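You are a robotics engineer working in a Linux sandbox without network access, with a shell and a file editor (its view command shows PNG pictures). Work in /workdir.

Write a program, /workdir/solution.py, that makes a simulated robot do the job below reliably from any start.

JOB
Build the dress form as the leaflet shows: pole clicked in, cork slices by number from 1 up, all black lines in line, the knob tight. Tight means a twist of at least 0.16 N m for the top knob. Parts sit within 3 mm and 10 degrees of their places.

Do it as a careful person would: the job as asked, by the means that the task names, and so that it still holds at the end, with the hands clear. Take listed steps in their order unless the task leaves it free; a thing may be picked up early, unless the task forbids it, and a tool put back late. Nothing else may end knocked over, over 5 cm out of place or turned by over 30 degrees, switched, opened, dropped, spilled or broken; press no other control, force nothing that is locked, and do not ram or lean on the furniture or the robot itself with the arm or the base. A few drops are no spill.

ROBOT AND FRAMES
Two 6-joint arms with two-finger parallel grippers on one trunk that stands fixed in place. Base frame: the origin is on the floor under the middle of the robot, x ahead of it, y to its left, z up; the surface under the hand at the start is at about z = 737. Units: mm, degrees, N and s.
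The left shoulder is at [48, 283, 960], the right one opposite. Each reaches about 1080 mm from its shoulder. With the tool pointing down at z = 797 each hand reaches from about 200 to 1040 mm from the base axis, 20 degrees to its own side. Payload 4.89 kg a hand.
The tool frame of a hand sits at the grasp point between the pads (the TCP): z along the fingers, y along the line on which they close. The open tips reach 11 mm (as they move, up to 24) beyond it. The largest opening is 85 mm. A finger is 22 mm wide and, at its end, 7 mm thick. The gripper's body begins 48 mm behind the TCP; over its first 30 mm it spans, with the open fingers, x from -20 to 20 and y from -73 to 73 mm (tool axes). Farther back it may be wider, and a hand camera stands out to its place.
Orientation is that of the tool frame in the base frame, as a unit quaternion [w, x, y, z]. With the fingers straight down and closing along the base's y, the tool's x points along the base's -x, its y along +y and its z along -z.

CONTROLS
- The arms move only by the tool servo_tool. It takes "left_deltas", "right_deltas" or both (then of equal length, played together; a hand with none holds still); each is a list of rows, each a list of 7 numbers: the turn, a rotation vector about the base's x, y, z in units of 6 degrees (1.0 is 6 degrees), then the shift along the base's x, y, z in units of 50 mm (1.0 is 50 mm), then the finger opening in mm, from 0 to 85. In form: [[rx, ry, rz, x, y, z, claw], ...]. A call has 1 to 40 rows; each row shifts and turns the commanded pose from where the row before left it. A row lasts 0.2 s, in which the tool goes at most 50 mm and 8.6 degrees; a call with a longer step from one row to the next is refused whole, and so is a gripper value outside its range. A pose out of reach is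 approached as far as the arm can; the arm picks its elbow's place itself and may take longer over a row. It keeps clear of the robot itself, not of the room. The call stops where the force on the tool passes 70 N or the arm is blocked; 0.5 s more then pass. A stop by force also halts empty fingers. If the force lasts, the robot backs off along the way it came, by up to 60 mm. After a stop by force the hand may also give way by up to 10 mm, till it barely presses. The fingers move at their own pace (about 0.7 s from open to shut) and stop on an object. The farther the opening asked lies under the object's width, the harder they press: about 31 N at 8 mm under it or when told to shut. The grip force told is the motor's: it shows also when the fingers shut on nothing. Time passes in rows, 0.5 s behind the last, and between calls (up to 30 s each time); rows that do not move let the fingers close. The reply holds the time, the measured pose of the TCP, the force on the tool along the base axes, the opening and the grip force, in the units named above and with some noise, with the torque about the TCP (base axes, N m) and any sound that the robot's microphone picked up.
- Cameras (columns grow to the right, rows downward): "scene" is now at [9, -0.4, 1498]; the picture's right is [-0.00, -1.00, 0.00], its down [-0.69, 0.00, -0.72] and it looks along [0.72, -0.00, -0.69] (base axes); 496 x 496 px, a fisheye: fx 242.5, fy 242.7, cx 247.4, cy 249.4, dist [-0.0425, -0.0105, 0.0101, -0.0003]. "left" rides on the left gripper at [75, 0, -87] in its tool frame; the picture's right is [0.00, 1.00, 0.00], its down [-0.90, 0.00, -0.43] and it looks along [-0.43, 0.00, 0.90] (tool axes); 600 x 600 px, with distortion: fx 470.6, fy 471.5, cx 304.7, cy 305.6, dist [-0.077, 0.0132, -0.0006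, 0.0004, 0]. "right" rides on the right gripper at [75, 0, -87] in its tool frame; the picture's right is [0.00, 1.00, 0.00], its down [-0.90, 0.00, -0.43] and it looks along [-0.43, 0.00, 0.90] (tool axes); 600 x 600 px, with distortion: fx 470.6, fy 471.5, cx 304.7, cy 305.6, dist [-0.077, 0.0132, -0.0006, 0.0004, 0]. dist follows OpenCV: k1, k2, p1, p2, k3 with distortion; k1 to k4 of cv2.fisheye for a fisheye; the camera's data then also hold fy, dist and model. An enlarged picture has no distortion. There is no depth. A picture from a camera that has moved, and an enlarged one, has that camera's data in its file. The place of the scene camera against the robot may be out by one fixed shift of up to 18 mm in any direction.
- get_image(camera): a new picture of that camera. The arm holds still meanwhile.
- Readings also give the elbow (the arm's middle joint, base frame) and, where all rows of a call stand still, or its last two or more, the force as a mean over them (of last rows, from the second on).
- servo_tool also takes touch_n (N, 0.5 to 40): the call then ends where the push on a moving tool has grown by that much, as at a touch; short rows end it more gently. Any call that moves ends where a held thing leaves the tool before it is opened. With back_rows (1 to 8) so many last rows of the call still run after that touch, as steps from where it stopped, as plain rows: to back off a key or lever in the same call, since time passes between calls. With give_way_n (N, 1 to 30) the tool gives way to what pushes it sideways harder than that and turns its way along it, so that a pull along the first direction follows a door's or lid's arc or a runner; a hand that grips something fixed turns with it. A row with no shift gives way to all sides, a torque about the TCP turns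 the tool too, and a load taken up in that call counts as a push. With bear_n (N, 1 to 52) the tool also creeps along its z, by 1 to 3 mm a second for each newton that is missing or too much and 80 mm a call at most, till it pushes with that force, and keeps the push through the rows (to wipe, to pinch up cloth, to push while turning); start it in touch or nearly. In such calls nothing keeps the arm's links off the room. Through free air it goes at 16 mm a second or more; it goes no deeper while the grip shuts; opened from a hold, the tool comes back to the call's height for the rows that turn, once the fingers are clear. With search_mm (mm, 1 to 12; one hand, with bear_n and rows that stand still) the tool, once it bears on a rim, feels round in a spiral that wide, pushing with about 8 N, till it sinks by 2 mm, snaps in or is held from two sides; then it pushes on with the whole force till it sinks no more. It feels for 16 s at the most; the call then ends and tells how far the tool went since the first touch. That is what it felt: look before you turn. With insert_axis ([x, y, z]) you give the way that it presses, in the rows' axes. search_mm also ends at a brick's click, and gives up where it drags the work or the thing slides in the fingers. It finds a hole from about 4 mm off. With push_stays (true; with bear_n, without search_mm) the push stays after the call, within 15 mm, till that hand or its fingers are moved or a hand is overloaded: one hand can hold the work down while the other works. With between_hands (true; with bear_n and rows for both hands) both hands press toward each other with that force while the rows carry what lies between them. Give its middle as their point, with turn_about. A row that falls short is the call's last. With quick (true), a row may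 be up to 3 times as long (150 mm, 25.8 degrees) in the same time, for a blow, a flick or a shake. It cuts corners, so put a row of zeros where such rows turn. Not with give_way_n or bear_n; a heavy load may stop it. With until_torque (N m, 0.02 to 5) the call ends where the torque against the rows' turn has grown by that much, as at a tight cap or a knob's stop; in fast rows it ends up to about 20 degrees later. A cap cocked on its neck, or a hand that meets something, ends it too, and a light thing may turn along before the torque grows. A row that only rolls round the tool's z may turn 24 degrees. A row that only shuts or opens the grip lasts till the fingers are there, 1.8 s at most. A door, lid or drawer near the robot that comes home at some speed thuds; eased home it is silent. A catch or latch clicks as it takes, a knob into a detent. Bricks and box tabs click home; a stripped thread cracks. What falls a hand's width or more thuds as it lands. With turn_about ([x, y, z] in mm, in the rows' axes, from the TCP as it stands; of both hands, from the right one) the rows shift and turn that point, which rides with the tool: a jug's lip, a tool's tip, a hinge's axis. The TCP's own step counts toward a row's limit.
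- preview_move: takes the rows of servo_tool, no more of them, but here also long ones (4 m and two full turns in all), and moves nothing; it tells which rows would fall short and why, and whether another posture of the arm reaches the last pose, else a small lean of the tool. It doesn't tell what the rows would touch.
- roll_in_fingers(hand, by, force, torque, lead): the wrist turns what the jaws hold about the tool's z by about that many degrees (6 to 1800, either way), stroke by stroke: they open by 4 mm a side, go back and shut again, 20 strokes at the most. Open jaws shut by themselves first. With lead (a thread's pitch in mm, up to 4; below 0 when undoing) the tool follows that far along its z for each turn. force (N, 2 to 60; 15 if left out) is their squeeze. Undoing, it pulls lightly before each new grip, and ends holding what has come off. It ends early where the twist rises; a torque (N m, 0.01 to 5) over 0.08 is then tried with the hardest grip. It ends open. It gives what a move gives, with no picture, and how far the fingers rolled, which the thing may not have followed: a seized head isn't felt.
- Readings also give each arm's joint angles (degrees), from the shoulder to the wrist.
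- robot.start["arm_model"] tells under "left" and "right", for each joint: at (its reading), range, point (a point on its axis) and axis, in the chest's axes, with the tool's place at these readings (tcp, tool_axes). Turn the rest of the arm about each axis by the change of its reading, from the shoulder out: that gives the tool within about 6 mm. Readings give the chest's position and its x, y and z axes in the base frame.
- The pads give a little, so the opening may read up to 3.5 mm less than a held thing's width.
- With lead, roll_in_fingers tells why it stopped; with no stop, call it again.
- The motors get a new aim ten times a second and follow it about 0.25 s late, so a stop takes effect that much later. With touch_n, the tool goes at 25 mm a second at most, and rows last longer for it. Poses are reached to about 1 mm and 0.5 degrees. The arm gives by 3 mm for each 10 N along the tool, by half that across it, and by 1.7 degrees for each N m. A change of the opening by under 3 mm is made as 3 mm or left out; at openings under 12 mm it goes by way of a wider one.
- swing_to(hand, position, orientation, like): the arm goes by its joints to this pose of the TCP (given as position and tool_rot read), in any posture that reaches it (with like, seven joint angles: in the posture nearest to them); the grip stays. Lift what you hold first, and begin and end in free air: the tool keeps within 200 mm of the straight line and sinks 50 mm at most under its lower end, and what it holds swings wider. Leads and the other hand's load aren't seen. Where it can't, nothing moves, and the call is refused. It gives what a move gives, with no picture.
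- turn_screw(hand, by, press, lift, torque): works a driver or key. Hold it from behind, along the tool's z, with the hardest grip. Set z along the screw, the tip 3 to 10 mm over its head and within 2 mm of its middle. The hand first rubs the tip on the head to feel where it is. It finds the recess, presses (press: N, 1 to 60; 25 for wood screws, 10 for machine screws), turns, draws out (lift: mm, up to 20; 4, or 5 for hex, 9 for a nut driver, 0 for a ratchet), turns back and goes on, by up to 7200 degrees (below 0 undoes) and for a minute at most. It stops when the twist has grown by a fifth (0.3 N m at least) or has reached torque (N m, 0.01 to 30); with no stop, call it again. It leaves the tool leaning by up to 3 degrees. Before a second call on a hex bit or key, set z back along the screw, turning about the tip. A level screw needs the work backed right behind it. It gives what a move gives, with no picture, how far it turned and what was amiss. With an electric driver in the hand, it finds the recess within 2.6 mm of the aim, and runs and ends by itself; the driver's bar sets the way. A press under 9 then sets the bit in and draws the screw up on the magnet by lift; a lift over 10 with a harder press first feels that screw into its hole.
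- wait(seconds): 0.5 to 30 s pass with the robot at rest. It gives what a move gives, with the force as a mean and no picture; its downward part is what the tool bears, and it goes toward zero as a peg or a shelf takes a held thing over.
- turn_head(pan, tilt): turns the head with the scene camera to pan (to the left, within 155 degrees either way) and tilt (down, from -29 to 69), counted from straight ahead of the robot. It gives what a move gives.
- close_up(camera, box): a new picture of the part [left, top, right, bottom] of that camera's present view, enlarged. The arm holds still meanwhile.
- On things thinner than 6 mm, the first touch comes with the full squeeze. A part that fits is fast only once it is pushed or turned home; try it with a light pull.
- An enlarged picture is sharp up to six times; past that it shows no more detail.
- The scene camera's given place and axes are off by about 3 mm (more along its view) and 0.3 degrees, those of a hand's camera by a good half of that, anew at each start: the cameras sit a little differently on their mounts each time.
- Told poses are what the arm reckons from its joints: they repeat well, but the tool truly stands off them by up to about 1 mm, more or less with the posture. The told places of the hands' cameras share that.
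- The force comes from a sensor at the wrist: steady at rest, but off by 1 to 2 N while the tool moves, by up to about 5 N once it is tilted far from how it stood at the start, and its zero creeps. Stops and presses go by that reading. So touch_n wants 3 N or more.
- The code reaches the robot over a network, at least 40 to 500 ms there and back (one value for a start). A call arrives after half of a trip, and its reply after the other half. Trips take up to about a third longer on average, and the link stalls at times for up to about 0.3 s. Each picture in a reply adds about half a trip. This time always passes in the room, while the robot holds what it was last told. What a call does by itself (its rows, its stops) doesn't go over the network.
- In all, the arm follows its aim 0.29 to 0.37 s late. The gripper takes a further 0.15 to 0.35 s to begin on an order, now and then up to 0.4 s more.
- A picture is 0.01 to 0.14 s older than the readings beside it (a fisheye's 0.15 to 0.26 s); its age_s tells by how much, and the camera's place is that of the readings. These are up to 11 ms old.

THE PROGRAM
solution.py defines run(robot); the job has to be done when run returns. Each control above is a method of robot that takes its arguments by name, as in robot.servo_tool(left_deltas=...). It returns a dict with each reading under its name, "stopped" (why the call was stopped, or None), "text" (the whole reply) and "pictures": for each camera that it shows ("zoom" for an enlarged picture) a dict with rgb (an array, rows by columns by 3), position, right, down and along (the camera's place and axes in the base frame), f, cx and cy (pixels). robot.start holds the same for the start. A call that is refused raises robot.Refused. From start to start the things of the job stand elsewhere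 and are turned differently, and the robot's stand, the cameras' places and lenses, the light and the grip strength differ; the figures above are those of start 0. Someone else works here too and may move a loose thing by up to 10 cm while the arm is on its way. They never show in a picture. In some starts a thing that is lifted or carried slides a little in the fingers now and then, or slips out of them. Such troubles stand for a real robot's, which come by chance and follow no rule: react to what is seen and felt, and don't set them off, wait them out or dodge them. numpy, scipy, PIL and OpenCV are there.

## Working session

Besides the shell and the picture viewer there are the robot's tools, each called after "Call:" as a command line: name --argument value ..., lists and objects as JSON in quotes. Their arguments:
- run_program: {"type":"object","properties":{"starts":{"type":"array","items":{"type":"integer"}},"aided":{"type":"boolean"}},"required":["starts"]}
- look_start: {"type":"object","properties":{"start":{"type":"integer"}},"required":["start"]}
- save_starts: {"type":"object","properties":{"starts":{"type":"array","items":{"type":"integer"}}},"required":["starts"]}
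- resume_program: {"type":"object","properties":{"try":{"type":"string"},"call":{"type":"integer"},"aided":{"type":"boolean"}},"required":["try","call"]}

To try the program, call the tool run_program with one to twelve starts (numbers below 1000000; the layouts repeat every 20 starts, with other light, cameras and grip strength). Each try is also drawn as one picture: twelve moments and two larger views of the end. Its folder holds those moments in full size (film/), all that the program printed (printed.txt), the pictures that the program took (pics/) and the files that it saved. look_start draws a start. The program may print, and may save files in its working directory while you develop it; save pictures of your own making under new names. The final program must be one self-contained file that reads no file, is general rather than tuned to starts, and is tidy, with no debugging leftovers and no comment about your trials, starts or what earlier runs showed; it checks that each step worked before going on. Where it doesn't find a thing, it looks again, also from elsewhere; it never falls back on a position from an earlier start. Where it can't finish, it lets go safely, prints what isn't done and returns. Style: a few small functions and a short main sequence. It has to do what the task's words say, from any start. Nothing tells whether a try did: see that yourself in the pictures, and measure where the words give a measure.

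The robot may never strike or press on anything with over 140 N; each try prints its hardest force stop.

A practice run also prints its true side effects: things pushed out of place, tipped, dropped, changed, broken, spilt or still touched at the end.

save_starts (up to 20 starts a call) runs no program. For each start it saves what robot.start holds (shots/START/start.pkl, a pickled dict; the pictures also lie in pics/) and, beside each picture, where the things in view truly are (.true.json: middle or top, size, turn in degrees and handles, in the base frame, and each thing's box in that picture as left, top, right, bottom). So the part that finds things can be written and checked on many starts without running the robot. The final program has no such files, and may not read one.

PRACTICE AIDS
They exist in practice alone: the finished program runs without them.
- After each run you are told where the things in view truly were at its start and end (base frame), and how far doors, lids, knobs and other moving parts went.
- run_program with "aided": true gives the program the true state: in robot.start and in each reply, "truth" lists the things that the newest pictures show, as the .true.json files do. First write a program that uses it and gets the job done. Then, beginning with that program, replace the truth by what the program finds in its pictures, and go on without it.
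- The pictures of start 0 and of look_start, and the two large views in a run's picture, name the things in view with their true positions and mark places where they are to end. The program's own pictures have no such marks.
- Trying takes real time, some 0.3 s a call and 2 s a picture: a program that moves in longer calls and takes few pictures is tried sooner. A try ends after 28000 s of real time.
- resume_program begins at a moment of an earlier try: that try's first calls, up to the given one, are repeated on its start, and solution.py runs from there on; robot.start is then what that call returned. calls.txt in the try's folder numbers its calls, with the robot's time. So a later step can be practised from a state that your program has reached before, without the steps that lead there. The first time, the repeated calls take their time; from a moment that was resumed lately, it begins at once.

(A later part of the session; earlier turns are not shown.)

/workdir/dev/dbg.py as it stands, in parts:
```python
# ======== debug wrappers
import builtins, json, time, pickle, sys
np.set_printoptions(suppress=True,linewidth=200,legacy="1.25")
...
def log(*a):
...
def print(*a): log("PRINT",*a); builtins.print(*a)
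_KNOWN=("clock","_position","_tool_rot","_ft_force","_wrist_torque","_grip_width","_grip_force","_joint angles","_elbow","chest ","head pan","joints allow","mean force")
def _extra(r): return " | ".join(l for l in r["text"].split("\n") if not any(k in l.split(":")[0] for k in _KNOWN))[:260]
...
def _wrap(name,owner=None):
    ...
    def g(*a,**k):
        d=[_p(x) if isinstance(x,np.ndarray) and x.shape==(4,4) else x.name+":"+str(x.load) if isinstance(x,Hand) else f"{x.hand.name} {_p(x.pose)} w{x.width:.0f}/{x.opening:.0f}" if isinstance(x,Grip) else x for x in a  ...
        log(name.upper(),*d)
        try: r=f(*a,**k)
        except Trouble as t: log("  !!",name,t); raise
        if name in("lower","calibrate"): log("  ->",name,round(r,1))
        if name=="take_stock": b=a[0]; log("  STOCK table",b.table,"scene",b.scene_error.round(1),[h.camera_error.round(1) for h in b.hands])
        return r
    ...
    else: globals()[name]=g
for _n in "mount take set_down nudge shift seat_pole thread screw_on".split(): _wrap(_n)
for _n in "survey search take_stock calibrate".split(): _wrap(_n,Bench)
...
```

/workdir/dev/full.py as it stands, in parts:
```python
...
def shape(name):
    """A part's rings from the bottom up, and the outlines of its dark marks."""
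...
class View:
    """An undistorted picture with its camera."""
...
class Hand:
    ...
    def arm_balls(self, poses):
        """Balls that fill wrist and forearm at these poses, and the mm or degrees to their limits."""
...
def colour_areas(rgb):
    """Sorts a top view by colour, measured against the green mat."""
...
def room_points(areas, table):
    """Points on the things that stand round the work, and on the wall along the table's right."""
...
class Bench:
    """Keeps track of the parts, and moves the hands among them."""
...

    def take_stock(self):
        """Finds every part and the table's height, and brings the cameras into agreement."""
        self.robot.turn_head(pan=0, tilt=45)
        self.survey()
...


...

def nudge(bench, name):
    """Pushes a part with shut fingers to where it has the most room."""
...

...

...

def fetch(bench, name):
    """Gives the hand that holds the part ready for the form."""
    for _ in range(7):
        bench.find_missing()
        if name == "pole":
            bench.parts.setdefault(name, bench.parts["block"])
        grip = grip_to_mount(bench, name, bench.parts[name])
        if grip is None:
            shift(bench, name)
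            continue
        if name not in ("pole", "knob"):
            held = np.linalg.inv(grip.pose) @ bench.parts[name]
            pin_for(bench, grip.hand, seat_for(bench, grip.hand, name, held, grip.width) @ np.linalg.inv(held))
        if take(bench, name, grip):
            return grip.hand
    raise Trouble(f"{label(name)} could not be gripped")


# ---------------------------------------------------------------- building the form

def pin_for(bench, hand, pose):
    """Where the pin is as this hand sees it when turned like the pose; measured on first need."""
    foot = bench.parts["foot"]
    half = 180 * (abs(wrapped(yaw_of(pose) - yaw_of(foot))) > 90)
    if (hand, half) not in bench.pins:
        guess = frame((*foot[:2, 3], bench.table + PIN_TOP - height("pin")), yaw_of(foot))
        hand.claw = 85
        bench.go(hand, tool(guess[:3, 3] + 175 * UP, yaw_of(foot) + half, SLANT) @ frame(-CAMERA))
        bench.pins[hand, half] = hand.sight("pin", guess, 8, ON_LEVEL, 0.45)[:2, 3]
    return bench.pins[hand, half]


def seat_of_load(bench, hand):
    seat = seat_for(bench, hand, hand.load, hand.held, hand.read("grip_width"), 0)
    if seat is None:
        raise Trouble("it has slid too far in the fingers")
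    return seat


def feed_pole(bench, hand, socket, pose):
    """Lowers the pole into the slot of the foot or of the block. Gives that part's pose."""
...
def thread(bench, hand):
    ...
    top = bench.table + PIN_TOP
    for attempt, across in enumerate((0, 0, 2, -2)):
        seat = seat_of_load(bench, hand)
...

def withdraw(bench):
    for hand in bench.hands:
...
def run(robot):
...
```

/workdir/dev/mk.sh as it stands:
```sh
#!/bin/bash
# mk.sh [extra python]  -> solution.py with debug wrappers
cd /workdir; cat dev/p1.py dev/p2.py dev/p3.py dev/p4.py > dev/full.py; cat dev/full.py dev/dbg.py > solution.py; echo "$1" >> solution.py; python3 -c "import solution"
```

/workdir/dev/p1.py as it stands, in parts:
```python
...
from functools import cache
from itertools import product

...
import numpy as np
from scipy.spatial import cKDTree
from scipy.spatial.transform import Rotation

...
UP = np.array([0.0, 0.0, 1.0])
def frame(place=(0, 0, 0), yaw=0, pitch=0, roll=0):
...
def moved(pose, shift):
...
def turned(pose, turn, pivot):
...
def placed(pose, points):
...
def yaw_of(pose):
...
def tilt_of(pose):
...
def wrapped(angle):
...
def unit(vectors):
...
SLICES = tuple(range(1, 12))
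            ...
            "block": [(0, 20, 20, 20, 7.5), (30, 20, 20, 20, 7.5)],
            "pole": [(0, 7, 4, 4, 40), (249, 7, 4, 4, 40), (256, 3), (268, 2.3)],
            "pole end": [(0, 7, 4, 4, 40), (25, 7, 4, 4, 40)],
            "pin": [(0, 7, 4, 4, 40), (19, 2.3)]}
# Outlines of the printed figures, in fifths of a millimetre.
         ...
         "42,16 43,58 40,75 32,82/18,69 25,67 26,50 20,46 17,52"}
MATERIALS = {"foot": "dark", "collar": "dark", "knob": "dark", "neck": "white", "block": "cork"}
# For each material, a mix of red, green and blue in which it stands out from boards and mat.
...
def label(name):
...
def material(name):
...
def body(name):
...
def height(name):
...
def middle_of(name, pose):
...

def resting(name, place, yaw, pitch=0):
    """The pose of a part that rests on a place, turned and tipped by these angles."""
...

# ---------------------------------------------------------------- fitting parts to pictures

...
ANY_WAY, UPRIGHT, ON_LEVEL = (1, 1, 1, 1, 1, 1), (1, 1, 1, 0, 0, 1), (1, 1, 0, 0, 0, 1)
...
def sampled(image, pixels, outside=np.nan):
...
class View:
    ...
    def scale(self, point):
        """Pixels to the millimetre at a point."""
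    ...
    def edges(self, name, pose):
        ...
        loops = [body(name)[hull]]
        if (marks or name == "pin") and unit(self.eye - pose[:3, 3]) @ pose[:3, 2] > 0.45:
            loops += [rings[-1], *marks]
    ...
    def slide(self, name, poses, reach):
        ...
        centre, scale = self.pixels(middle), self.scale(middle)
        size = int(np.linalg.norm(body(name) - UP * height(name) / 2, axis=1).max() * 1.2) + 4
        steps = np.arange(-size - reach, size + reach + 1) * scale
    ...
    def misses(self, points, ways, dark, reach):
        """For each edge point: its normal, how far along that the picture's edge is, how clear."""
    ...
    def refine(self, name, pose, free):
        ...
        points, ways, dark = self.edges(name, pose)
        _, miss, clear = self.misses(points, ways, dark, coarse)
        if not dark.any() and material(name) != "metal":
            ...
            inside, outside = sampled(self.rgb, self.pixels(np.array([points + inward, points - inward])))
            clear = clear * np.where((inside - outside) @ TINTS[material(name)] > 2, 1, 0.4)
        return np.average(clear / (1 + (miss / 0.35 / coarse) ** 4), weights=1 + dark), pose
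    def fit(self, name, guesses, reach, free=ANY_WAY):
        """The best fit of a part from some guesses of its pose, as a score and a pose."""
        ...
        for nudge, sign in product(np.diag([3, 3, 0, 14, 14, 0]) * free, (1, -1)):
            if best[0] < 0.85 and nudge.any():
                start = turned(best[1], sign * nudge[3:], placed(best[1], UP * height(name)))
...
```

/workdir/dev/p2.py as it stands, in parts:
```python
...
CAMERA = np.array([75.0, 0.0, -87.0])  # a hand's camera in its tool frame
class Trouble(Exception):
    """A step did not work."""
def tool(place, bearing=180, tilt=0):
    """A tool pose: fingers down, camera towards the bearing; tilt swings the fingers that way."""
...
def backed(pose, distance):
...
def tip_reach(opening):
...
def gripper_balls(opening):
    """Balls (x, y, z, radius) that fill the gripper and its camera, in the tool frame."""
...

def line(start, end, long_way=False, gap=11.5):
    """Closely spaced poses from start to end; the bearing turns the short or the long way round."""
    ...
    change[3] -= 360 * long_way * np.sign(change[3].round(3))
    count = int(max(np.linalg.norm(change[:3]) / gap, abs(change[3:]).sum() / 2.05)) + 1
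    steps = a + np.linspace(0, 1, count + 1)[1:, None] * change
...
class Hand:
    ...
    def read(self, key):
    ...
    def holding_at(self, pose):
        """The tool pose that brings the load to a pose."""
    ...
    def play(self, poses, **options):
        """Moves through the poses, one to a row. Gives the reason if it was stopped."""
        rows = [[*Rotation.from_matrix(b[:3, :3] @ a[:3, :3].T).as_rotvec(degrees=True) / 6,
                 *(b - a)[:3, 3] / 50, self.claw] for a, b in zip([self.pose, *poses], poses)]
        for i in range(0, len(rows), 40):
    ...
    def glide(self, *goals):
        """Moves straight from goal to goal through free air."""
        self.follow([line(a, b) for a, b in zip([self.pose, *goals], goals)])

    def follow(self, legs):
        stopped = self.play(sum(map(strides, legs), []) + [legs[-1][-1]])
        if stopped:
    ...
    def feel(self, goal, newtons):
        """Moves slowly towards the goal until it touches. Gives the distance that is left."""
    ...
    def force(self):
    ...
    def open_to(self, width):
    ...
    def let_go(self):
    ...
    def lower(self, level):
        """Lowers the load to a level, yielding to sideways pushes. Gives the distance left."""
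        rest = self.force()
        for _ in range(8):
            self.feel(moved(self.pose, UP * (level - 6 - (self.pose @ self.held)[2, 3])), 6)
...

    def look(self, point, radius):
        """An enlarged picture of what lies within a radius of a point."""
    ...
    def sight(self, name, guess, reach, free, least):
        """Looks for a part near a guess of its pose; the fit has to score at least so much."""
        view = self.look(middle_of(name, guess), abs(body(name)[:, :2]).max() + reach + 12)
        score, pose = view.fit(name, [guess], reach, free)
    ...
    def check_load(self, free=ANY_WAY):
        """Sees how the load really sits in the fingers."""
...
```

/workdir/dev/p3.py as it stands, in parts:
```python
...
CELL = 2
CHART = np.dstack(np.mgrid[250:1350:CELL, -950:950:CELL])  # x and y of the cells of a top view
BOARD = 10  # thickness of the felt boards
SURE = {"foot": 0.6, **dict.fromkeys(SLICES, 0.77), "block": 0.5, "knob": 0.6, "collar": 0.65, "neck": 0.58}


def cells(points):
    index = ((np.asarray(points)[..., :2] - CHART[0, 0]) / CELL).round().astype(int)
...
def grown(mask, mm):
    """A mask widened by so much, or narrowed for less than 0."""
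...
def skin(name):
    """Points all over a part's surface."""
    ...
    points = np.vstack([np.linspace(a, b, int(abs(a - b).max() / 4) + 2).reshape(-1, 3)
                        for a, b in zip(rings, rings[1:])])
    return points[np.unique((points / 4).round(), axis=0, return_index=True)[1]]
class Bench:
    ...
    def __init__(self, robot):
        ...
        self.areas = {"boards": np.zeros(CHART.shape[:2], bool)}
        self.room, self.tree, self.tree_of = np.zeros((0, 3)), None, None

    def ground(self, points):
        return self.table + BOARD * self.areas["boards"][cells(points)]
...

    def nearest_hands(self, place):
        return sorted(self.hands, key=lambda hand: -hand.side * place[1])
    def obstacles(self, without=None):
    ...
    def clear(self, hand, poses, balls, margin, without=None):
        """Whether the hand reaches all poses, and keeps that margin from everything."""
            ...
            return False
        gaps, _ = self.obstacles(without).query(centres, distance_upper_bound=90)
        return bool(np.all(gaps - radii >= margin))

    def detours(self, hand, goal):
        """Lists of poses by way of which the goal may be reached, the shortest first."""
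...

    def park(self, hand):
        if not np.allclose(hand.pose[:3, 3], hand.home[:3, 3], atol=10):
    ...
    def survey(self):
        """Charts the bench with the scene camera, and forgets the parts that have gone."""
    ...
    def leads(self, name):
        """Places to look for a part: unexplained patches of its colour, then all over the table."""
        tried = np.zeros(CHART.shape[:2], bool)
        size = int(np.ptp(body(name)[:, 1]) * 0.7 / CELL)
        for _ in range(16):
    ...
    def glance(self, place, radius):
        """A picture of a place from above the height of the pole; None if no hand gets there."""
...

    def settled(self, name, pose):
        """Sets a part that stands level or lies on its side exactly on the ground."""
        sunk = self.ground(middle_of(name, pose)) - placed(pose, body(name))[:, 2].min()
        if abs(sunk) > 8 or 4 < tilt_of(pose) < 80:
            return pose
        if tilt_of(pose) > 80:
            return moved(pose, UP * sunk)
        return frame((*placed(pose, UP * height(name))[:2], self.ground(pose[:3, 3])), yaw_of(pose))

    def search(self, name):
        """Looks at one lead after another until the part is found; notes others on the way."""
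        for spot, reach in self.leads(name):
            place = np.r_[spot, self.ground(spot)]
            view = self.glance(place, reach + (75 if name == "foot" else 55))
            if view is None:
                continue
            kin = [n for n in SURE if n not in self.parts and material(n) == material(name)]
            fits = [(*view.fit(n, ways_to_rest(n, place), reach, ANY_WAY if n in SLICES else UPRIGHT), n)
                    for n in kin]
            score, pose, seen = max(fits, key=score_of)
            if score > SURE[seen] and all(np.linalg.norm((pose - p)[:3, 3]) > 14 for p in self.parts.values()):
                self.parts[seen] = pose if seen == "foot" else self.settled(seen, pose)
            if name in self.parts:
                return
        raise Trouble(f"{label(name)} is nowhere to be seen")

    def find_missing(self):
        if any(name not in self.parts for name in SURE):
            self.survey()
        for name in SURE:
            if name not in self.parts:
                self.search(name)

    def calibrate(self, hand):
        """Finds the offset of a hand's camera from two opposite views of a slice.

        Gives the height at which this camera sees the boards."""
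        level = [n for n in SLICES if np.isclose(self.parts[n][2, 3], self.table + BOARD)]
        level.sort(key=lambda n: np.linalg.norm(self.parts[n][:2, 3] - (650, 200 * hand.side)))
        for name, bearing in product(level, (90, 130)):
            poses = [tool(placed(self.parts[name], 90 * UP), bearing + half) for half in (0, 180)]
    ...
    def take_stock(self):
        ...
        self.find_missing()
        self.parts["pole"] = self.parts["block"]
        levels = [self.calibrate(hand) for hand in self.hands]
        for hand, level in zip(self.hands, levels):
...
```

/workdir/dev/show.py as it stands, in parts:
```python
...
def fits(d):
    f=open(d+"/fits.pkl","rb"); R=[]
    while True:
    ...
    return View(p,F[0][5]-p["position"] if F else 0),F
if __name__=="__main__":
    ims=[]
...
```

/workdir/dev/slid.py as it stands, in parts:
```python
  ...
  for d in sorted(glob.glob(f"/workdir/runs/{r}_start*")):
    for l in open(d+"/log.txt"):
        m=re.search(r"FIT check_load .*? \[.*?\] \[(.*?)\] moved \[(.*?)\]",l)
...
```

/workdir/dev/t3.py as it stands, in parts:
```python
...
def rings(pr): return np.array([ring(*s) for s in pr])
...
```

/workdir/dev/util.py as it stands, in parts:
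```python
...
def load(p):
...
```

```bash
cd /workdir && cp -r dev dev_v1 && python3 - <<'E'
def sub(p,a,b):
    assert p.count(a)==1,(p.count(a),a); return p.replace(a,b)
def between(p,a,b,new):
    i=p.index(a); j=p.index(b,i); return p[:i]+new+p[j:]
# ---------------- p1
p=open('dev/p1.py').read()
p=sub(p,"from itertools import product","from itertools import pairwise, product")
p=sub(p,"from scipy.spatial import cKDTree\n","from scipy.sparse.csgraph import dijkstra\nfrom scipy.spatial import cKDTree\n")
p=sub(p,'(256, 3), (268, 2.3)]','(256, 3), (268, 3)]')
p=sub(p,'(19, 2.3)]','(19, 3)]')
p=sub(p,'"neck": "white", "block": "cork"}','"neck": "white", "pole": "white",\n             "block": "cork"}')
p=between(p,"def resting(","# ---------------------------------------------------------------- fitting",'''def radius_of(name):
    return np.linalg.norm(body(name) - UP * height(name) / 2, axis=1).max()


def overturned(name, pose):
    return pose @ frame(UP * height(name), 0, 180)


def resting(name, place, yaw, pitch=0, spin=0):
    """The pose of a part that rests on a place: spun about its axis, tipped, then turned."""
    pose = frame(yaw=yaw, pitch=pitch) @ frame(yaw=spin)
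    return moved(pose, place - np.r_[middle_of(name, pose)[:2], placed(pose, body(name))[:, 2].min()])


def ways_to_rest(name, place, fallen):
    """The poses in which a part may stand on a place, or lie there after a fall."""
    if name in SLICES or name == "foot":
        turns = product(range(0, 360, 15), [180 * fallen])
    elif name == "pole":
        turns = product(range(0, 360, 3), [90], (0, 90))
    elif fallen:
        turns = product(range(0, 360 if name == "knob" else 180, 20), [90])
    else:
        turns = product(range(0, 1 if name == "knob" else 180, 30))
    return [resting(name, place, *turn) for turn in turns]


''')
p=sub(p,'''if (marks or name == "pin") and unit(self.eye - pose[:3, 3]) @ pose[:3, 2] > 0.45:''','''if (marks or name == "pin") and tilt_of(pose) < 60:''')
p=sub(p,"size = int(np.linalg.norm(body(name) - UP * height(name) / 2, axis=1).max() * 1.2) + 4","size = int(radius_of(name) * 1.2) + 4")
p=between(p,"        _, miss, clear = self.misses(points, ways, dark, coarse)","            clear = clear * np.where",'''        normals, miss, clear = self.misses(points, ways, dark, coarse)
        if not dark.any() and material(name) != "metal":
            pixels = self.pixels(points)
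            inward = unit(normals * ((self.pixels(middle) - pixels) * normals).sum(1, keepdims=True))
            inside, outside = sampled(self.rgb, pixels + np.multiply.outer((3, -3), inward) * self.scale(middle))
''')
p=sub(p,"if best[0] < 0.85 and nudge.any():","if best[0] < (0.85 if name in SLICES else 0.6) and nudge.any():")
open('dev/p1.py','w').write(p)
# ---------------- p2
p=open('dev/p2.py').read()
p=between(p,"def line(","    count = int(",'''def apart(poses, others):
    """The mm plus degrees from each of some poses to each of some others."""
    cosine = (np.einsum("aij,bij->ab", poses[:, :3, :3], others[:, :3, :3]) - 1) / 2
    shift = np.linalg.norm(poses[:, None, :3, 3] - others[:, :3, 3], axis=2)
    return shift + np.degrees(np.arccos(cosine.clip(-1, 1)))


def line(start, end, gap=11.5):
    """Closely spaced poses from start to end."""
    a, b = (np.r_[p[:3, 3], Rotation.from_matrix(p[:3, :3]).as_euler("ZYX", degrees=True)]
            for p in (start, end))
    change = np.r_[(b - a)[:3], wrapped((b - a)[3:])]
''')
p=sub(p,"for a, b in zip([self.pose, *poses], poses)]","for a, b in pairwise([self.pose, *poses])]")
p=between(p,"        self.follow([line(a, b)","        stopped = self.play(sum(","        legs = [line(a, b) for a, b in pairwise([self.pose, *goals])]\n")
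p=between(p,"        rest = self.force()\n","    def look(",'''        rest, left = self.force(), np.inf
        for _ in range(10):
            self.feel(moved(self.pose, UP * (level - 6 - (self.pose @ self.held)[2, 3])), 6)
            before, left = left, (self.pose @ self.held)[2, 3] - level
            if left < 3:
                break
            sideways = (self.force() - rest) * (1, 1, 0)
            if np.linalg.norm(sideways) > 1.5:
                self.play([moved(self.pose, 0.7 * unit(sideways) + 2 * UP)])
            elif before - left < 0.6:
                break
        return left

''')
p=sub(p,"abs(body(name)[:, :2]).max() + reach + 12)","radius_of(name) + reach + 8)")
open('dev/p2.py','w').write(p)
# ---------------- p3
p=open('dev/p3.py').read()
p=sub(p,'"collar": 0.65, "neck": 0.58}','"collar": 0.65, "neck": 0.58,\n        "pole": 0.6}')
p=sub(p,"for a, b in zip(rings, rings[1:])])","for a, b in pairwise(rings)])")
p=sub(p,"        self.room, self.tree, self.tree_of = np.zeros((0, 3)), None, None\n","        self.room, self.tree, self.tree_of = np.zeros((0, 3)), None, None\n        self.dice = np.random.default_rng(0)\n")
p=sub(p,"    def nearest_hands(",'''    def missing(self):
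        return [name for name in SURE if name not in (*self.parts, *(hand.load for hand in self.hands))]

    def seat(self, name):
        foot = self.parts["foot"]
        return frame((*foot[:2, 3], self.table + SEATS[name]), yaw_of(foot))

    def note_built(self, name):
        self.built.append(name)
        self.parts[name] = self.seat(name)

    def nearest_hands(''')
p=sub(p,'''        gaps, _ = self.obstacles(without)''','''        other_hand = hand.home[:3, 3] * (1, -1, 1) + 130 * UP
        if np.any(np.linalg.norm(centres - other_hand, axis=2) < radii + 150):
            return False
        gaps, _ = self.obstacles(without)''')
p=between(p,"    def detours(","    def park(",'''    def waypoints(self, hand, ends):
        """Poses that may lie on a way between two others: above and before them, and at random."""
        top = ends[:, 2, 3].max()
        for end, level, pull in product(ends, (top, top + 60, self.table + 150, self.table + 350), (0, 100, 220)):
            yield moved(end, pull * unit((hand.home - end)[:3, 3] * (1, 1, 0)) + UP * (level - end[2, 3]))
        for end, _ in product(ends, range(40)):
            yield turned(moved(end, self.dice.normal(30 * UP, 50)), UP * self.dice.normal(0, 30), end[:3, 3])
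            x, y, z, bearing = self.dice.uniform((420, -100, 100, 0), (800, 450, 380, 360))
            yield tool((x, y * hand.side, self.table + z), bearing, np.degrees(np.arcsin(end[2, 0])))

    def route(self, hand, goal, balls, margin):
        """The poses along the shortest free way to the goal; None if there is none."""
        ends = np.array([hand.pose, goal])

        def free(poses):
            return self.clear(hand, poses, balls, np.minimum(apart(poses, ends).min(1) / 90, 1) * (margin + 5) - 5)

        nodes = np.array([*ends, *(pose for pose in self.waypoints(hand, ends) if free(pose[None]))])
        lengths = apart(nodes, nodes) + 40
        passable = cache(lambda i, j: free(line(nodes[i], nodes[j])))
        while (onward := dijkstra(lengths, indices=1, return_predecessors=True)[1])[0] > 0:
            way = [0]
            while way[-1] != 1:
                way.append(onward[way[-1]])
            blocked = [leg for leg in pairwise(way) if not passable(*leg)]
            if not blocked:
                return list(nodes[way[1:]])
            for i, j in blocked:
                lengths[i, j] = lengths[j, i] = np.inf
        return None

    def go(self, hand, goal):
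        """Takes the hand to a goal by a free way, with the other hand out of it."""
        for other in self.hands:
            if other is not hand and goal is not hand.home:
                self.park(other)
        balls = np.vstack([gripper_balls(hand.read("grip_width")), gripper_balls(hand.claw)])
        if hand.load:
            points = placed(hand.held, skin(hand.load)[::7])
            balls = np.vstack([balls, np.c_[points, np.zeros(len(points))]])
        route = self.route(hand, goal, balls, 18) or self.route(hand, goal, balls, 7)
        if not route:
            raise Trouble(f"no free way for the {hand.name} hand")
        hand.glide(*route)

''')
p=sub(p,"size = int(np.ptp(body(name)[:, 1]) * 0.7 / CELL)","size = max(int(np.ptp(body(name)[:, 1]) * 0.7 / CELL), 9)")
p=between(p,"    def settled(","    def calibrate(",'''    def settled(self, name, pose):
        """Sets a part that stands level or lies flat exactly on the ground.

        A part with two like ends is taken to have toppled outwards, off its board."""
        sunk = self.ground(middle_of(name, pose)) - placed(pose, body(name))[:, 2].min()
        if name in ("collar", "neck") and tilt_of(pose) > 80 and pose[:3, 2] @ (pose - self.seat(name))[:3, 3] < 0:
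            pose = overturned(name, pose)
        if abs(sunk) > 8 or 4 < tilt_of(pose) < 80 or name in ("foot", "pole"):
            return pose
        if tilt_of(pose) > 80:
            return moved(pose, UP * sunk)
        return frame((*placed(pose, UP * height(name))[:2], self.ground(pose[:3, 3])), yaw_of(pose))

    def pin_of(self, pole):
        """Where the pin's top is if the pole stands about in this pose; else None."""
        guess = moved(pole, UP * (height("pole") - height("pin")))
        view = self.glance(middle_of("pin", guess), 36)
        score, pin = view.fit("pin", [guess], 14, ON_LEVEL) if view else (0, None)
        return placed(pin, UP * height("pin")) if score > 0.35 else None

    def recognise(self, view, names, place, reach, fallen):
        """Notes the one of these parts that a picture shows near a place. Gives whether any."""
        fits = [(*view.fit(name, ways_to_rest(name, place, fallen), reach, freedom(name)), name) for name in names]
        score, pose, name = max(fits, key=score_of)
        gaps = [np.linalg.norm(middle_of(name, pose) - middle_of(*part)) for part in self.parts.items()]
        if score > SURE[name] and min(gaps, default=np.inf) > (30 if fallen and name in SLICES else 14):
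            self.parts[name] = self.settled(name, pose)
        return name in self.parts

    def search(self, name):
        """Looks at one lead after another until the part is found; notes others on the way."""
        if name == "pole" and self.pin_of(self.parts["block"]) is not None:
            self.parts[name] = self.parts["block"]
            return
        for spot, reach in self.leads(name):
            place = np.r_[spot, self.ground(spot)]
            kin = [n for n in self.missing() if material(n) == material(name) and (n == "pole") == (name == "pole")]
            reach += 100 * (name == "pole")
            view = self.glance(place, reach + max(radius_of(name), 47) + 8)
            if view and (name == "pole" or not self.recognise(view, kin, place, reach, False)):
                self.recognise(view, [n for n in kin if n not in ("foot", "block")] or kin, place, reach, True)
            if name in self.parts:
                return
        raise Trouble(f"{label(name)} is nowhere to be seen")

    def find_missing(self):
        if self.missing():
            self.survey()
        while self.missing():
            self.search(self.missing()[0])
        self.parts.update({name: self.seat(name) for name in self.built})

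''')
p=sub(p,'        self.parts["pole"] = self.parts["block"]\n','')
p=sub(p,"def cells(points):",'''def freedom(name):
    return ANY_WAY if name in (*SLICES, "pole") else UPRIGHT


def cells(points):''')
p=sub(p,"BOARD = 10  # thickness of the felt boards\n",'''BOARD = 10  # thickness of the felt boards
PIN_TOP = 286  # above the table, like the heights of the seats, which are in the leaflet's order
SEATS = {"pole": 18, "collar": 40, **{n: 76 + 15.9 * (n - 1) for n in SLICES}, "neck": 251, "knob": 275}
''')
open('dev/p3.py','w').write(p)
E
cat > dev/p4.py <<'E'


# ---------------------------------------------------------------- taking and setting down

SLANT = 54  # at this tilt the hand passes down beside the pole, and its camera sees the slot
Grip = namedtuple("Grip", "hand pose width opening")


def grip_on(bench, hand, name, pose, bearing, tilt, lift, slack):
    """A grip across a part, with the pads' nearest corners lift away from its lower face."""
    across = frame(yaw=bearing)[:3, 1]
    near, far = np.percentile(body(name) @ across, (0, 100))
    corner = 11 * (abs(np.sin(np.radians(tilt))) + np.cos(np.radians(tilt)))
    pads = pose @ tool(across * (near + far) / 2 + UP * (lift + corner), bearing, tilt)
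    if tilt_of(pose) > 45:
        lowest = pads[2, 3] - 11 * abs(pads[2, [0, 2]]).sum() - 25 * abs(pads[2, 1])
        pads = moved(pads, UP * max(0, bench.ground(pads[:3, 3]) + 2.5 - lowest))
    return Grip(hand, backed(pads, tip_reach(far - near) - 11), far - near, far - near + slack)


def can_grip(bench, name, grip, margin=3):
    """Whether the hand can come to the grip from above, shut and lift."""
    coming = [backed(grip.pose, way) for way in (0, 10, 20, 35, 70)]
    lifting = [moved(grip.pose, UP * way) for way in (0, 45)]
    return (tilt_of(grip.pose) > 105
            and bench.clear(grip.hand, lifting, gripper_balls(grip.width), margin, name)
            and bench.clear(grip.hand, coming, gripper_balls(grip.opening), margin, name))


def seat_for(bench, hand, name, held, width, margin=3):
    """The part's pose on the form, turned so that the hand can bring it there; else None."""
    turns = (0,) if name in SLICES else range(0, 360, 45) if name == "knob" else (0, 180)
    seats = [bench.seat(name) @ frame(yaw=turn) for turn in turns]
    travel = {"pole": 45, "knob": 50}.get(name, PIN_TOP + 16 - SEATS[name])
    for seat in sorted(seats, key=lambda seat: (seat @ np.linalg.inv(held))[0, 0]):
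        end = seat @ np.linalg.inv(held)
        way = [backed(end, 70), *(moved(end, UP * rise) for rise in np.linspace(8, travel, 5))]
        if hand.side * end[1, 2] < 0.4 and bench.clear(hand, way, gripper_balls(width), margin, name):
            return seat
    return None


def grip_to_mount(bench, name, pose, margin=3):
    """A grip in which the part can go straight onto the form; None if there is none."""
    if tilt_of(pose) < 28:
        bearings, tilt, lifts, slacks = {
            "pole": ((90, 270), -45, (72,), (30,)),
            "knob": (np.array([180, 135, 225, 90, 270]) - yaw_of(pose), 0, (4,), (18, 9)),
            "collar": ((0, 180), SLANT, (9, 16), (18, 9))}.get(name, ((0, 180), SLANT, (4,), (18, 9)))
    elif name == "pole":
        bearings, tilt, lifts, slacks = range(0, 360, 90), -35, (112, 97, 122, 82), (18, 9)
    else:
        return None
    for hand, slack, lift, bearing in product(bench.nearest_hands(pose[:3, 3]), slacks, lifts, bearings):
        grip = grip_on(bench, hand, name, pose, bearing, tilt, lift, slack)
        held = np.linalg.inv(grip.pose) @ pose
        if can_grip(bench, name, grip, margin) and seat_for(bench, hand, name, held, grip.width) is not None:
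            return grip
    return None


def grip_to_shift(bench, name, pose):
    """A grip in which the part can be moved, if possible one that rights it; else None."""
    poses, bearings, tilts = [pose], (0, 180), (0, 25, -25, SLANT)
    if name in SLICES:
        if tilt_of(pose) > 90:
            pose, tilts = overturned(name, pose), (SLANT, 0, 25, -25)
        poses = [pose @ frame((aside, 0, 0)) for aside in (0, 14, -14, 26, -26)]
    elif tilt_of(pose) > 45:
        tilts = (45, -45, 55, -55, 35, -35, 90, -90) if name != "pole" else (90, -90, 60, -60)
    else:
        bearings = range(0, 360, 20)
    lifts = (4, 8) if name != "pole" else (120, 100, 140, 80, 160)
    for slack, lift, spot, tilt, hand in product((18, 9), lifts, poses, tilts, bench.nearest_hands(pose[:3, 3])):
        grips = [grip_on(bench, hand, name, spot, bearing, tilt, lift, slack) for bearing in bearings]
        for grip in sorted(grips, key=lambda grip: grip.pose[0, 0]):
            if can_grip(bench, name, grip):
                return grip
    return None


def take(bench, name, grip):
    """Looks again from close by, grips and lifts. Gives False if the part lies otherwise now."""
    hand = grip.hand
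    hand.claw = min(grip.opening, 85)
    bench.go(hand, backed(grip.pose, 70))
    before = bench.parts.pop(name)
    mark = "block" if name == "pole" and tilt_of(before) < 45 else name
    seen = hand.sight(mark, before, 25, freedom(mark), SURE[mark] - 0.06)
    bench.parts[name] = pose = bench.settled(mark, seen)
    grip = grip._replace(pose=pose @ np.linalg.inv(before) @ grip.pose)
    if len(line(hand.pose, backed(grip.pose, 70), gap=2)) > 6 or not can_grip(bench, name, grip, 0.5):
        return False
    hand.glide(backed(grip.pose, 45))
    short = hand.feel(grip.pose, 7)
    if short < 4:
        hand.open_to(0)
    del bench.parts[name]
    if short >= 4 or not -7 < hand.read("grip_width") - grip.width < 3:
        hand.open_to(grip.opening)
        hand.glide(backed(hand.pose, 70))
        raise Trouble(f"the fingers missed {label(name)}")
    hand.load, hand.held = name, np.linalg.inv(hand.pose) @ seen
    hand.glide(moved(hand.pose, 45 * UP))
    return True


def free_spots(bench, radius, near):
    """Level places with room round them, the nearest first."""
    boards, table = bench.areas["boards"], grown(bench.areas["table"], -60)
    level = grown(boards, -min(radius + 12, 40)) | grown(table & ~boards, -radius - 12)
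    spots = CHART[::12, ::12][level[::12, ::12]]
    spots = np.c_[spots, bench.ground(spots)]
    gaps, _ = bench.obstacles().query(spots + 8 * UP)
    return sorted(spots[gaps > radius + 14], key=lambda spot: np.linalg.norm(spot - near))


def handy(bench, name, pose):
    """Whether a part that is let go in this pose is a step nearer to the form."""
    if tilt_of(pose) < 80:
        return tilt_of(pose) > 45 or grip_to_mount(bench, name, pose, 6) is not None
    grip = grip_to_shift(bench, name, pose)
    return grip and tilt_of(grip.pose) < 150 and np.allclose(bench.settled(name, pose), pose)


def set_down(bench, hand, away=0):
    """Puts the load on a free spot, as near to upright as the grip allows.

    A slice that lay face down is stood on its end, leaning so that it tips face up."""
    name, width = hand.load, float(hand.read("grip_width"))
    pitches = (0, 70, -70, 180) if name in SLICES else (0, 90, -90)
    pitch = min(pitches, key=lambda pitch: tilt_of(hand.holding_at(frame(pitch=pitch))) < 115)
    yaws = (-90, -130, -50, 90, 130, 50, 180, 0)
    radius = int(body(name)[:, 0].max()) + 30 * (abs(pitch) == 70)
    for choosy, spot, yaw in product((True, False), free_spots(bench, radius, hand.pose[:3, 3] + away), yaws):
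        pose = resting(name, spot, yaw, pitch)
        grip = Grip(hand, hand.holding_at(moved(pose, 3 * UP)), width, width + 14)
        if can_grip(bench, name, grip, 6) and (not choosy or handy(bench, name, pose)):
            break
    else:
        raise Trouble(f"no room to set {label(name)} down")
    bench.go(hand, hand.holding_at(moved(pose, 40 * UP)))
    if hand.feel(hand.holding_at(moved(pose, -4 * UP)), 4) > 14:
        hand.glide(moved(hand.pose, 40 * UP))
        bench.survey()
        raise Trouble("something lay in the way")
    hand.play([moved(hand.pose, 0.5 * UP)])
    hand.let_go()


E
python3 - <<'E'
o=open('/workdir/dev_v1/p4.py').read()
mid=o[o.index("def nudge("):o.index("def fetch(")]
open('/workdir/dev/p4.py','a').write(mid+'''def fetch(bench, name):
    """Gives the hand that holds the part ready for the form."""
    for hand in bench.hands:
        if hand.load == "pole":
            return hand
        if hand.load:
            set_down(bench, hand)
    for _ in range(8):
        bench.find_missing()
        grip = grip_to_mount(bench, name, bench.parts[name])
        if grip is None:
            shift(bench, name)
            continue
        if name not in ("pole", "knob"):
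            held = np.linalg.inv(grip.pose) @ bench.parts[name]
            pin_for(bench, grip.hand, seat_for(bench, grip.hand, name, held, grip.width) @ np.linalg.inv(held))
        if take(bench, name, grip):
            return grip.hand
    raise Trouble(f"{label(name)} could not be gripped")


# ---------------------------------------------------------------- building the form

def sight_form(bench, hand, name, guess, free):
    """Looks for the foot or the pin. If it is not there, the form has to be found anew."""
    try:
        return hand.sight(name, guess, 10, free, 0.3)
    except Trouble:
        del bench.parts["foot"]
        raise


def pin_for(bench, hand, pose):
    """Where the pin is as this hand sees it when turned like the pose; measured on first need."""
    guess = moved(bench.seat("pole"), UP * (height("pole") - height("pin")))
    half = 180 * (abs(wrapped(yaw_of(pose) - yaw_of(guess))) > 90)
    if (hand, half) not in bench.pins:
        if hand.load:
            raise Trouble("the pin has not been seen from that side")
        hand.claw = 85
        bench.go(hand, tool(guess[:3, 3] + 175 * UP, yaw_of(guess) + half, SLANT) @ frame(-CAMERA))
        bench.pins[hand, half] = sight_form(bench, hand, "pin", guess, ON_LEVEL)[:2, 3]
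    return bench.pins[hand, half]


def seat_of_load(bench, hand):
    seat = seat_for(bench, hand, hand.load, hand.held, hand.read("grip_width"), -2)
    if seat is None:
        raise Trouble("it has slid too far in the fingers")
    return seat


def push_to_click(hand):
    """Pushes down ever harder until it hears the click, then eases off. Gives whether it did."""
    start = hand.pose
    for pushes in range(1, 20):
        hand.play([moved(hand.pose, -2 * UP)])
        clicked = "snap" in hand.reading["text"] or "click" in hand.reading["text"]
        sunk = (start - hand.pose)[2, 3]
        if clicked or sunk > 14 or hand.read("ft_force")[2] > 52:
            break
    hand.play([moved(hand.pose, UP * (2 * pushes - sunk))])
    return clicked


def feed_pole(bench, hand, socket, pose):
    """Lowers the pole into the slot of the foot or of the block. Gives that part's pose."""
    depth = 22 if socket == "foot" else 30
    bench.go(hand, hand.holding_at(moved(pose, UP * (height(socket) + 16))))
    for _ in range(5):
        pose = sight_form(bench, hand, socket, pose, UPRIGHT)
        mouth = moved(pose, UP * height(socket))
        end = hand.sight("pole end", hand.pose @ hand.held, 12, (1, 1, 0, 0, 0, 0), 0.4)
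        hand.held = np.linalg.inv(hand.pose) @ end
        hand.glide(hand.holding_at(moved(mouth, 10 * UP)))
        if hand.lower(mouth[2, 3] - depth + 2) < 10:
            return pose
        end = hand.pose @ hand.held
        hand.held = np.linalg.inv(hand.pose) @ moved(end, UP * (mouth - end)[2, 3])
        hand.glide(moved(hand.pose, 12 * UP))
    raise Trouble("the pole does not go into its slot")


def seat_pole(bench, hand):
    foot = feed_pole(bench, hand, "foot", moved(seat_of_load(bench, hand), -UP * SEATS["pole"]))
    bench.parts["foot"][:2, 3] = foot[:2, 3]
    if push_to_click(hand):
        bench.note_built("pole")
    hand.let_go()


def press_home(bench, name):
    """If the pole stands loose in the foot, presses on its pin with shut fingers."""
    bench.parts[name] = bench.seat(name)
    pin = bench.pin_of(bench.seat(name))
    if pin is None:
        del bench.parts[name]
        return
    for hand, bearing in product(bench.nearest_hands(pin), (180, 135, 225)):
        pose = tool(pin + UP * tip_reach(0), bearing)
        if bench.clear(hand, [pose, backed(pose, 25)], gripper_balls(0), 3, name):
            hand.claw = 0
            bench.go(hand, backed(pose, 25))
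            hand.feel(backed(pose, -5), 4)
            if "snap" in hand.reading["text"] or push_to_click(hand):
                bench.note_built(name)
            hand.glide(backed(pose, 30))
            break
    if name not in bench.built:
        raise Trouble("the pole does not click in")


def thread(bench, hand):
    """Carries the load down the pole onto the stack."""
    top = bench.table + PIN_TOP
    for attempt, across in enumerate((0, 0, 2, -2)):
        seat = seat_of_load(bench, hand)
        seat[:2, 3] = pin_for(bench, hand, hand.holding_at(seat))
        above = moved(seat, UP * (top + 16 - seat[2, 3]) + across * seat[:3, 1])
        bench.go(hand, hand.holding_at(above))
        hand.check_load()
        seat_of_load(bench, hand)
        hand.glide(hand.holding_at(moved(above, -6 * UP)))
        hand.glide(hand.holding_at(moved(above, -10 * UP)))
        if seat[2, 3] + hand.lower(seat[2, 3]) < top - 26:
            return hand.let_go()
        hand.glide(moved(hand.pose, UP * (above - hand.pose @ hand.held)[2, 3]))
    hand.glide(moved(hand.pose, 20 * UP))
    raise Trouble("it does not go onto the pole")


def roll(bench, hand, by, calls, **options):
    """Turns the knob until the twist rises. Gives by how much."""
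    rolled = 0
    for _ in range(calls):
        hand.reading = bench.robot.roll_in_fingers(hand=hand.name, by=by, lead=1 if by > 0 else -1, **options)
        rolled += abs(hand.reading["fingers rolled"])
        if hand.reading["stopped"]:
            break
    return rolled


def screw_on(bench, hand):
    """Sets the knob on the pin and turns it tight; takes it off again if it binds too soon."""
    seat = seat_of_load(bench, hand)
    bench.go(hand, hand.holding_at(moved(seat, 50 * UP)))
    hand.check_load(ON_LEVEL)
    neck = hand.sight("neck", bench.parts["neck"], 8, UPRIGHT, 0.4)
    seat[:3, 3] = neck[:3, 3] + UP * (SEATS["knob"] - SEATS["neck"])
    hand.glide(hand.holding_at(moved(seat, 20 * UP)))
    hand.glide(hand.holding_at(moved(seat, 16 * UP)))
    if hand.lower(seat[2, 3] + 6) > 3:
        hand.play([hand.pose] * 3, bear_n=6, search_mm=4)
    rolled = roll(bench, hand, 1800, 5, torque=KNOB_TORQUE)
    if "torque asked" in str(hand.reading["stopped"]) and rolled > 4 * 360:
        bench.note_built("knob")
        return hand.let_go()
    roll(bench, hand, -1800, 4)
    hand.play([hand.pose])
    hand.feel(moved(hand.pose, 30 * UP), 4)
    raise Trouble("it did not turn tight")


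def check_seated(bench, name):
    """Looks whether the part sits in its place on the form, and notes it if so."""
    seat = bench.seat(name)
    spot = placed(seat, UP * (height(name) + 12))
    poses = [backed(tool(spot, yaw_of(seat) + turn, SLANT), 75) for turn in range(0, 360, 90)]
    for hand, pose in sorted(product(bench.hands, poses), key=lambda pair: len(line(pair[0].pose, pair[1]))):
        if not hand.load and bench.clear(hand, [pose], gripper_balls(85), 8):
            hand.claw = 85
            bench.go(hand, pose)
            with suppress(Trouble):
                if np.linalg.norm((hand.sight(name, seat, 5, UPRIGHT, 0.5) - seat)[:3, 3]) < 6:
                    bench.note_built(name)
            return


def mount(bench, name):
    """Puts one part on the form, trying again after each mishap."""
    put, finish = {"pole": (seat_pole, press_home), "knob": (screw_on, None)}.get(name, (thread, check_seated))
    for _ in range(8):
        bench.find_missing()
        try:
            put(bench, fetch(bench, name))
        except Trouble as trouble:
            print(f"Trouble with {label(name)}: {trouble}.")
        if finish and name in bench.missing():
            finish(bench, name)
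        if name in bench.built:
            return
        bench.pins.clear()
    raise Trouble(f"{label(name)} could not be mounted")


'''+o[o.index("def withdraw("):])
E
cd /workdir; sed -i 's/for attempt, across in enumerate((0, 0, 2, -2)):/for across in (0, 0, 2, -2):/' dev/p4.py; sed -i 's/seat_pole thread screw_on"/seat_pole press_home thread screw_on"/; s/^import builtins, json/import warnings; warnings.simplefilter("ignore")\nimport builtins, json/' dev/dbg.py; dev/mk.sh; grep -h "fingers rolled" runs/009*/printed.txt | head -2 | cut -c1-300
```

```text
(no output)
```

```bash
cd /workdir && cat > dev/ed.py <<'E'
class F:
    def __init__(s,n): s.n=f"/workdir/dev/{n}.py"; s.p=open(s.n).read()
    def __enter__(s): return s
    def __exit__(s,e,*a):
        if not e: open(s.n,"w").write(s.p)
    def sub(s,a,b):
        assert s.p.count(a)==1,(s.p.count(a),a); s.p=s.p.replace(a,b)
    def between(s,a,b,new):
        i=s.p.index(a); j=s.p.index(b,i); s.p=s.p[:i]+new+s.p[j:]
E
cd dev; python3 - <<'E'
from ed import F
with F("p4") as f:
    f.between("def sight_form(","def pin_for(","KNOB_TORQUE = 0.25  # N m, safely over the 0.16 that counts as tight\n\n\n")
    f.sub('''            raise Trouble("the pin has not been seen from that side")''','''            return guess[:2, 3]''')
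    f.sub('sight_form(bench, hand, "pin", guess, ON_LEVEL)','hand.sight("pin", guess, 8, ON_LEVEL, 0.35)')
    f.sub('''        pose = sight_form(bench, hand, socket, pose, UPRIGHT)
''','''        noted = bench.parts.pop(socket)
        pose = hand.sight(socket, pose, 12, UPRIGHT, 0.3)
        bench.parts[socket] = frame(pose[:3, 3], yaw_of(noted))
''')
    f.sub('''            return pose
        end = hand.pose''','''            return
        end = hand.pose''')
    f.sub(" Gives that part's pose.","")
    f.sub('''    foot = feed_pole(''','''    feed_pole(''')
    f.sub('''    bench.parts["foot"][:2, 3] = foot[:2, 3]\n''','')
    f.between("    seat = seat_for(bench, hand, hand.load","def push_to_click",'''    for margin in (3, -2):
        seat = seat_for(bench, hand, hand.load, hand.held, hand.read("grip_width"), margin)
        if seat is not None:
            return seat
    raise Trouble("it has slid too far in the fingers")


''')
    f.between("    rolled = roll(bench, hand, 1800","def check_seated",'''    if (hand.pose @ hand.held - seat)[2, 3] < 9:
        rolled = roll(bench, hand, 1800, 5, torque=KNOB_TORQUE)
        if "torque asked" in str(hand.reading["stopped"]) and rolled > 4 * 360:
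            bench.note_built("knob")
            return hand.let_go()
        roll(bench, hand, -1800, 4)
        hand.play([hand.pose])
    if hand.feel(moved(hand.pose, 35 * UP), 4) > 10:
        hand.let_go()
    raise Trouble("it does not screw on")


''')
E
cd ..; dev/mk.sh; cat > dev/fake.py <<'E'
"""Kinematic stand-in for the robot: tests the planning on true layouts, with random mishaps."""
import sys,glob,json,pickle,os,time,warnings; sys.path[:0]=["/workdir/dev","/workdir"]; os.environ["OMP_NUM_THREADS"]=os.environ["OPENBLAS_NUM_THREADS"]="1"
import full; from full import *; from util import load
cv2.setNumThreads(1)
SIZES=[(92,58),(90,58),(86,56),(76,50),(65,44),(68,46),(75,53),(79,57),(84,57),(93,52),(93,42)]
def layout(k):
    f=f"/workdir/dev/lay/{k}.pkl"
    if os.path.exists(f): return pickle.load(open(f,"rb"))
    from show import fits,pic
    for d in sorted(glob.glob("/workdir/runs/*_start*")):
        if int(d.split("start")[1])%20==k and os.path.exists(d+"/fits.pkl"):
            R=fits(d); L=open(d+"/log.txt").read(); s=L[L.index("STOCK table"):].split("\n")[0]
            table=float(s.split()[2]); err=np.array(s.split("[")[1].split("]")[0].split(),float); W={}
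            end=min(r[0] for r in R if r[1]=="calibrate")
            for n in sorted({r[0] for r in R if r[0]<end and r[1]!="take_stock"}):
                r=max((r for r in R if r[0]==n),key=lambda r:r[3])
                if r[2] in SURE and r[3]>SURE[r[2]]: W.setdefault(r[2],r[4])
            n=[r[0] for r in R if r[1]=="take_stock"][0]; V=[View(pic(d,i),err) for i in (n-2,n-1,n)]
            G=np.dstack([CHART,np.full(CHART.shape[:2],table+10)]); A=colour_areas(np.max([sampled(v.rgb,v.pixels(G),0) for v in V],0))
            os.makedirs("/workdir/dev/lay",exist_ok=True); out=(table,W,A,room_points(A,table)); pickle.dump(out,open(f,"wb")); return out
class Robot:
    Refused=KeyboardInterrupt; start={}
    def roll_in_fingers(s,hand,**k): return {**S.h[hand].reading,"fingers rolled":2100,"stopped":"torque asked"}
class S: pass
def put(h,pose,w=None):
    w=h.reading.get(h.name+"_grip_width",85) if w is None else w
    h.reading={h.name+"_position":pose[:3,3]+S.rng.normal(0,.3,3),h.name+"_tool_rot":Rotation.from_matrix(pose[:3,:3]).as_quat(scalar_first=True),h.name+"_grip_width":w,h.name+"_ft_force":[0,0,0],h.name+"_mean force":[0,0,0],"text":"snap","stopped":None}
def land(name,xy,mode,spread):
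    b=S.b; others=cKDTree(np.vstack([b.room]+[placed(p,skin(n)) for n,p in S.W.items() if n!=name]))
    for i in range(3000):
        at=xy+S.rng.uniform(-1,1,2)*(spread+i/10); spot=np.r_[at,b.ground(at)]
        pose=resting(name,spot,S.rng.uniform(0,360),*mode); P=placed(pose,skin(name))
        up=(b.ground(P)-P[:,2]).max(); pose=moved(pose,UP*up)
        if b.areas["table"][cells(P)].all() and up<1+10*(name=="pole") and others.query(P+UP*up)[0].min()>3: S.W[name]=pose; return
    raise RuntimeError("no landing")
def play(h,poses,**k):
    S.rows+=len(poses)+3; sp=h.arm_balls(np.array(poses))[1].min()
    if sp<-5.5: S.log.append(f"reach {sp:.0f} in {sys._getframe(2).f_code.co_name}")
    put(h,poses[-1],None if h.load else h.claw)
    if h.load and len(poses)>5 and not k and S.slips and S.rng.random()<S.p:
        i=S.rng.integers(len(poses)-2); put(h,poses[i],0); n=h.load; h.load=None; S.slips-=1
        mode=(90,90*S.rng.integers(2)) if n=="pole" else (0,) if S.rng.random()<.3 else (180,) if n in SLICES else (90,)
        land(n,poses[i][:2,3],mode,40); S.log.append(f"slip {n} {mode}"); raise Trouble("slip")
def feel(h,goal,n): play(h,[goal],touch=1); return 0
def lower(h,level): play(h,[moved(h.pose,UP*(level-(h.pose@h.held)[2,3]))],touch=1); return 0
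def open_to(h,w):
    if h.load:
        p=h.pose@h.held; n=h.load; who=sys._getframe(2).f_code.co_name
        if who=="set_down":
            m=middle_of(n,p)
            if 45<tilt_of(p)<80: at=m-30*unit(p[:3,2]*(1,1,0)); p=resting(n,np.r_[at[:2],S.b.ground(at)],yaw_of(p))
            else: p=moved(p,UP*(S.b.ground(m)-placed(p,body(n))[:,2].min()))
            if n not in SLICES and tilt_of(S.was)>45>tilt_of(p): p=p@frame(yaw=S.rng.uniform(0,180))
        S.W[n]=p
    h.load,h.claw=None,min(float(w),85); L=sys._getframe(1).f_locals
    if w==0: S.was=S.W.pop(L["name"]); S.takes+=1
    put(h,h.pose,L["grip"].width-.7 if w==0 else h.claw)
def sight(h,name,guess,reach,free,least):
    if sys._getframe(1).f_code.co_name!="take" or name=="block": return guess
    if name==S.move: S.move=None; land(name,S.W[name][:2,3],(0,) if tilt_of(S.W[name])<45 else (90,),70); S.log.append(f"moved {name}"); raise Trouble("moved")
    return guess
def survey(b):
    for h in b.hands: b.park(h)
def search(b,name):
    if b.glance(middle_of(name,S.W[name]),50) is None: raise Trouble("no glance")
    b.parts[name]=b.settled(name,S.W[name])
def take_stock(b):
    S.b=b; S.h={h.name:h for h in b.hands}; b.table,W,b.areas,b.room=layout(S.k); b.parts["foot"]=W["foot"]
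    S.W={n:b.settled(n,moved(p,S.rng.normal(0,.7,3))) for n,p in W.items()}; S.W["pole"]=S.W["block"]; b.parts=dict(S.W)
    for h in b.hands: put(h,h.home,85)
_nudge=full.nudge
def nudge(b,name):
    S.log.append(f"nudge {name}"); goals=[]; Hand.feel=lambda h,g,n:(goals.append(g),feel(h,g,n))[1]
    try: _nudge(b,name)
    finally: Hand.feel=feel
    S.W[name]=p=moved(S.W[name],(goals[1]-goals[0])[:3,3]*.75); P=placed(p,skin(name)); S.W[name]=moved(p,UP*(b.ground(P)-P[:,2]).max())
full.nudge=nudge; full.print=lambda s:S.log.append(s) if "slip." not in s and "moved." not in s else 0
Hand.play,Hand.feel,Hand.lower,Hand.open_to,Hand.sight,Hand.look=play,feel,lower,open_to,sight,lambda *a:1
Bench.survey,Bench.search,Bench.take_stock=survey,search,take_stock; Bench.pin_of=lambda *a:None
def trial(seed):
    S.k=seed%20
    if not layout(S.k): return None
    S.rng=np.random.default_rng(seed); S.log=[]; S.rows=S.takes=0; S.p=.12; S.slips=3*(seed>=20); S.move=list(SEATS)[1+S.rng.integers(14)] if seed>=20 else None
    t=time.time(); full.run(Robot()); ok=len(S.b.built)==15 and all(np.allclose(h.pose[:3,3],h.home[:3,3],atol=10) for h in S.b.hands)
    return ok,f"{seed} {'ok' if ok else 'FAIL'} {time.time()-t:.0f}s rows {S.rows} takes {S.takes} "+"; ".join(dict.fromkeys(l.split(" Not on")[0] for l in S.log))
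if __name__=="__main__":
    from multiprocessing import Pool
    n=g=0
    for r in Pool(2).imap(trial,eval(sys.argv[1])):
        if r:
            n+=1; g+=r[0]
            if len(sys.argv)>2 or not r[0] or "Trouble" in r[1] or "reach" in r[1]: print(r[1][:330],flush=True)
    print(g,"of",n)
E
timeout 550 python3 dev/fake.py "range(20)" v
```

```text
0 ok 18s rows 1458 takes 16 
1 ok 14s rows 1518 takes 16 
2 ok 12s rows 1701 takes 18 
4 ok 13s rows 1643 takes 18 
8 ok 20s rows 1886 takes 19 
10 ok 40s rows 2026 takes 18 
12 ok 16s rows 2046 takes 22 
13 ok 24s rows 1825 takes 19 
```

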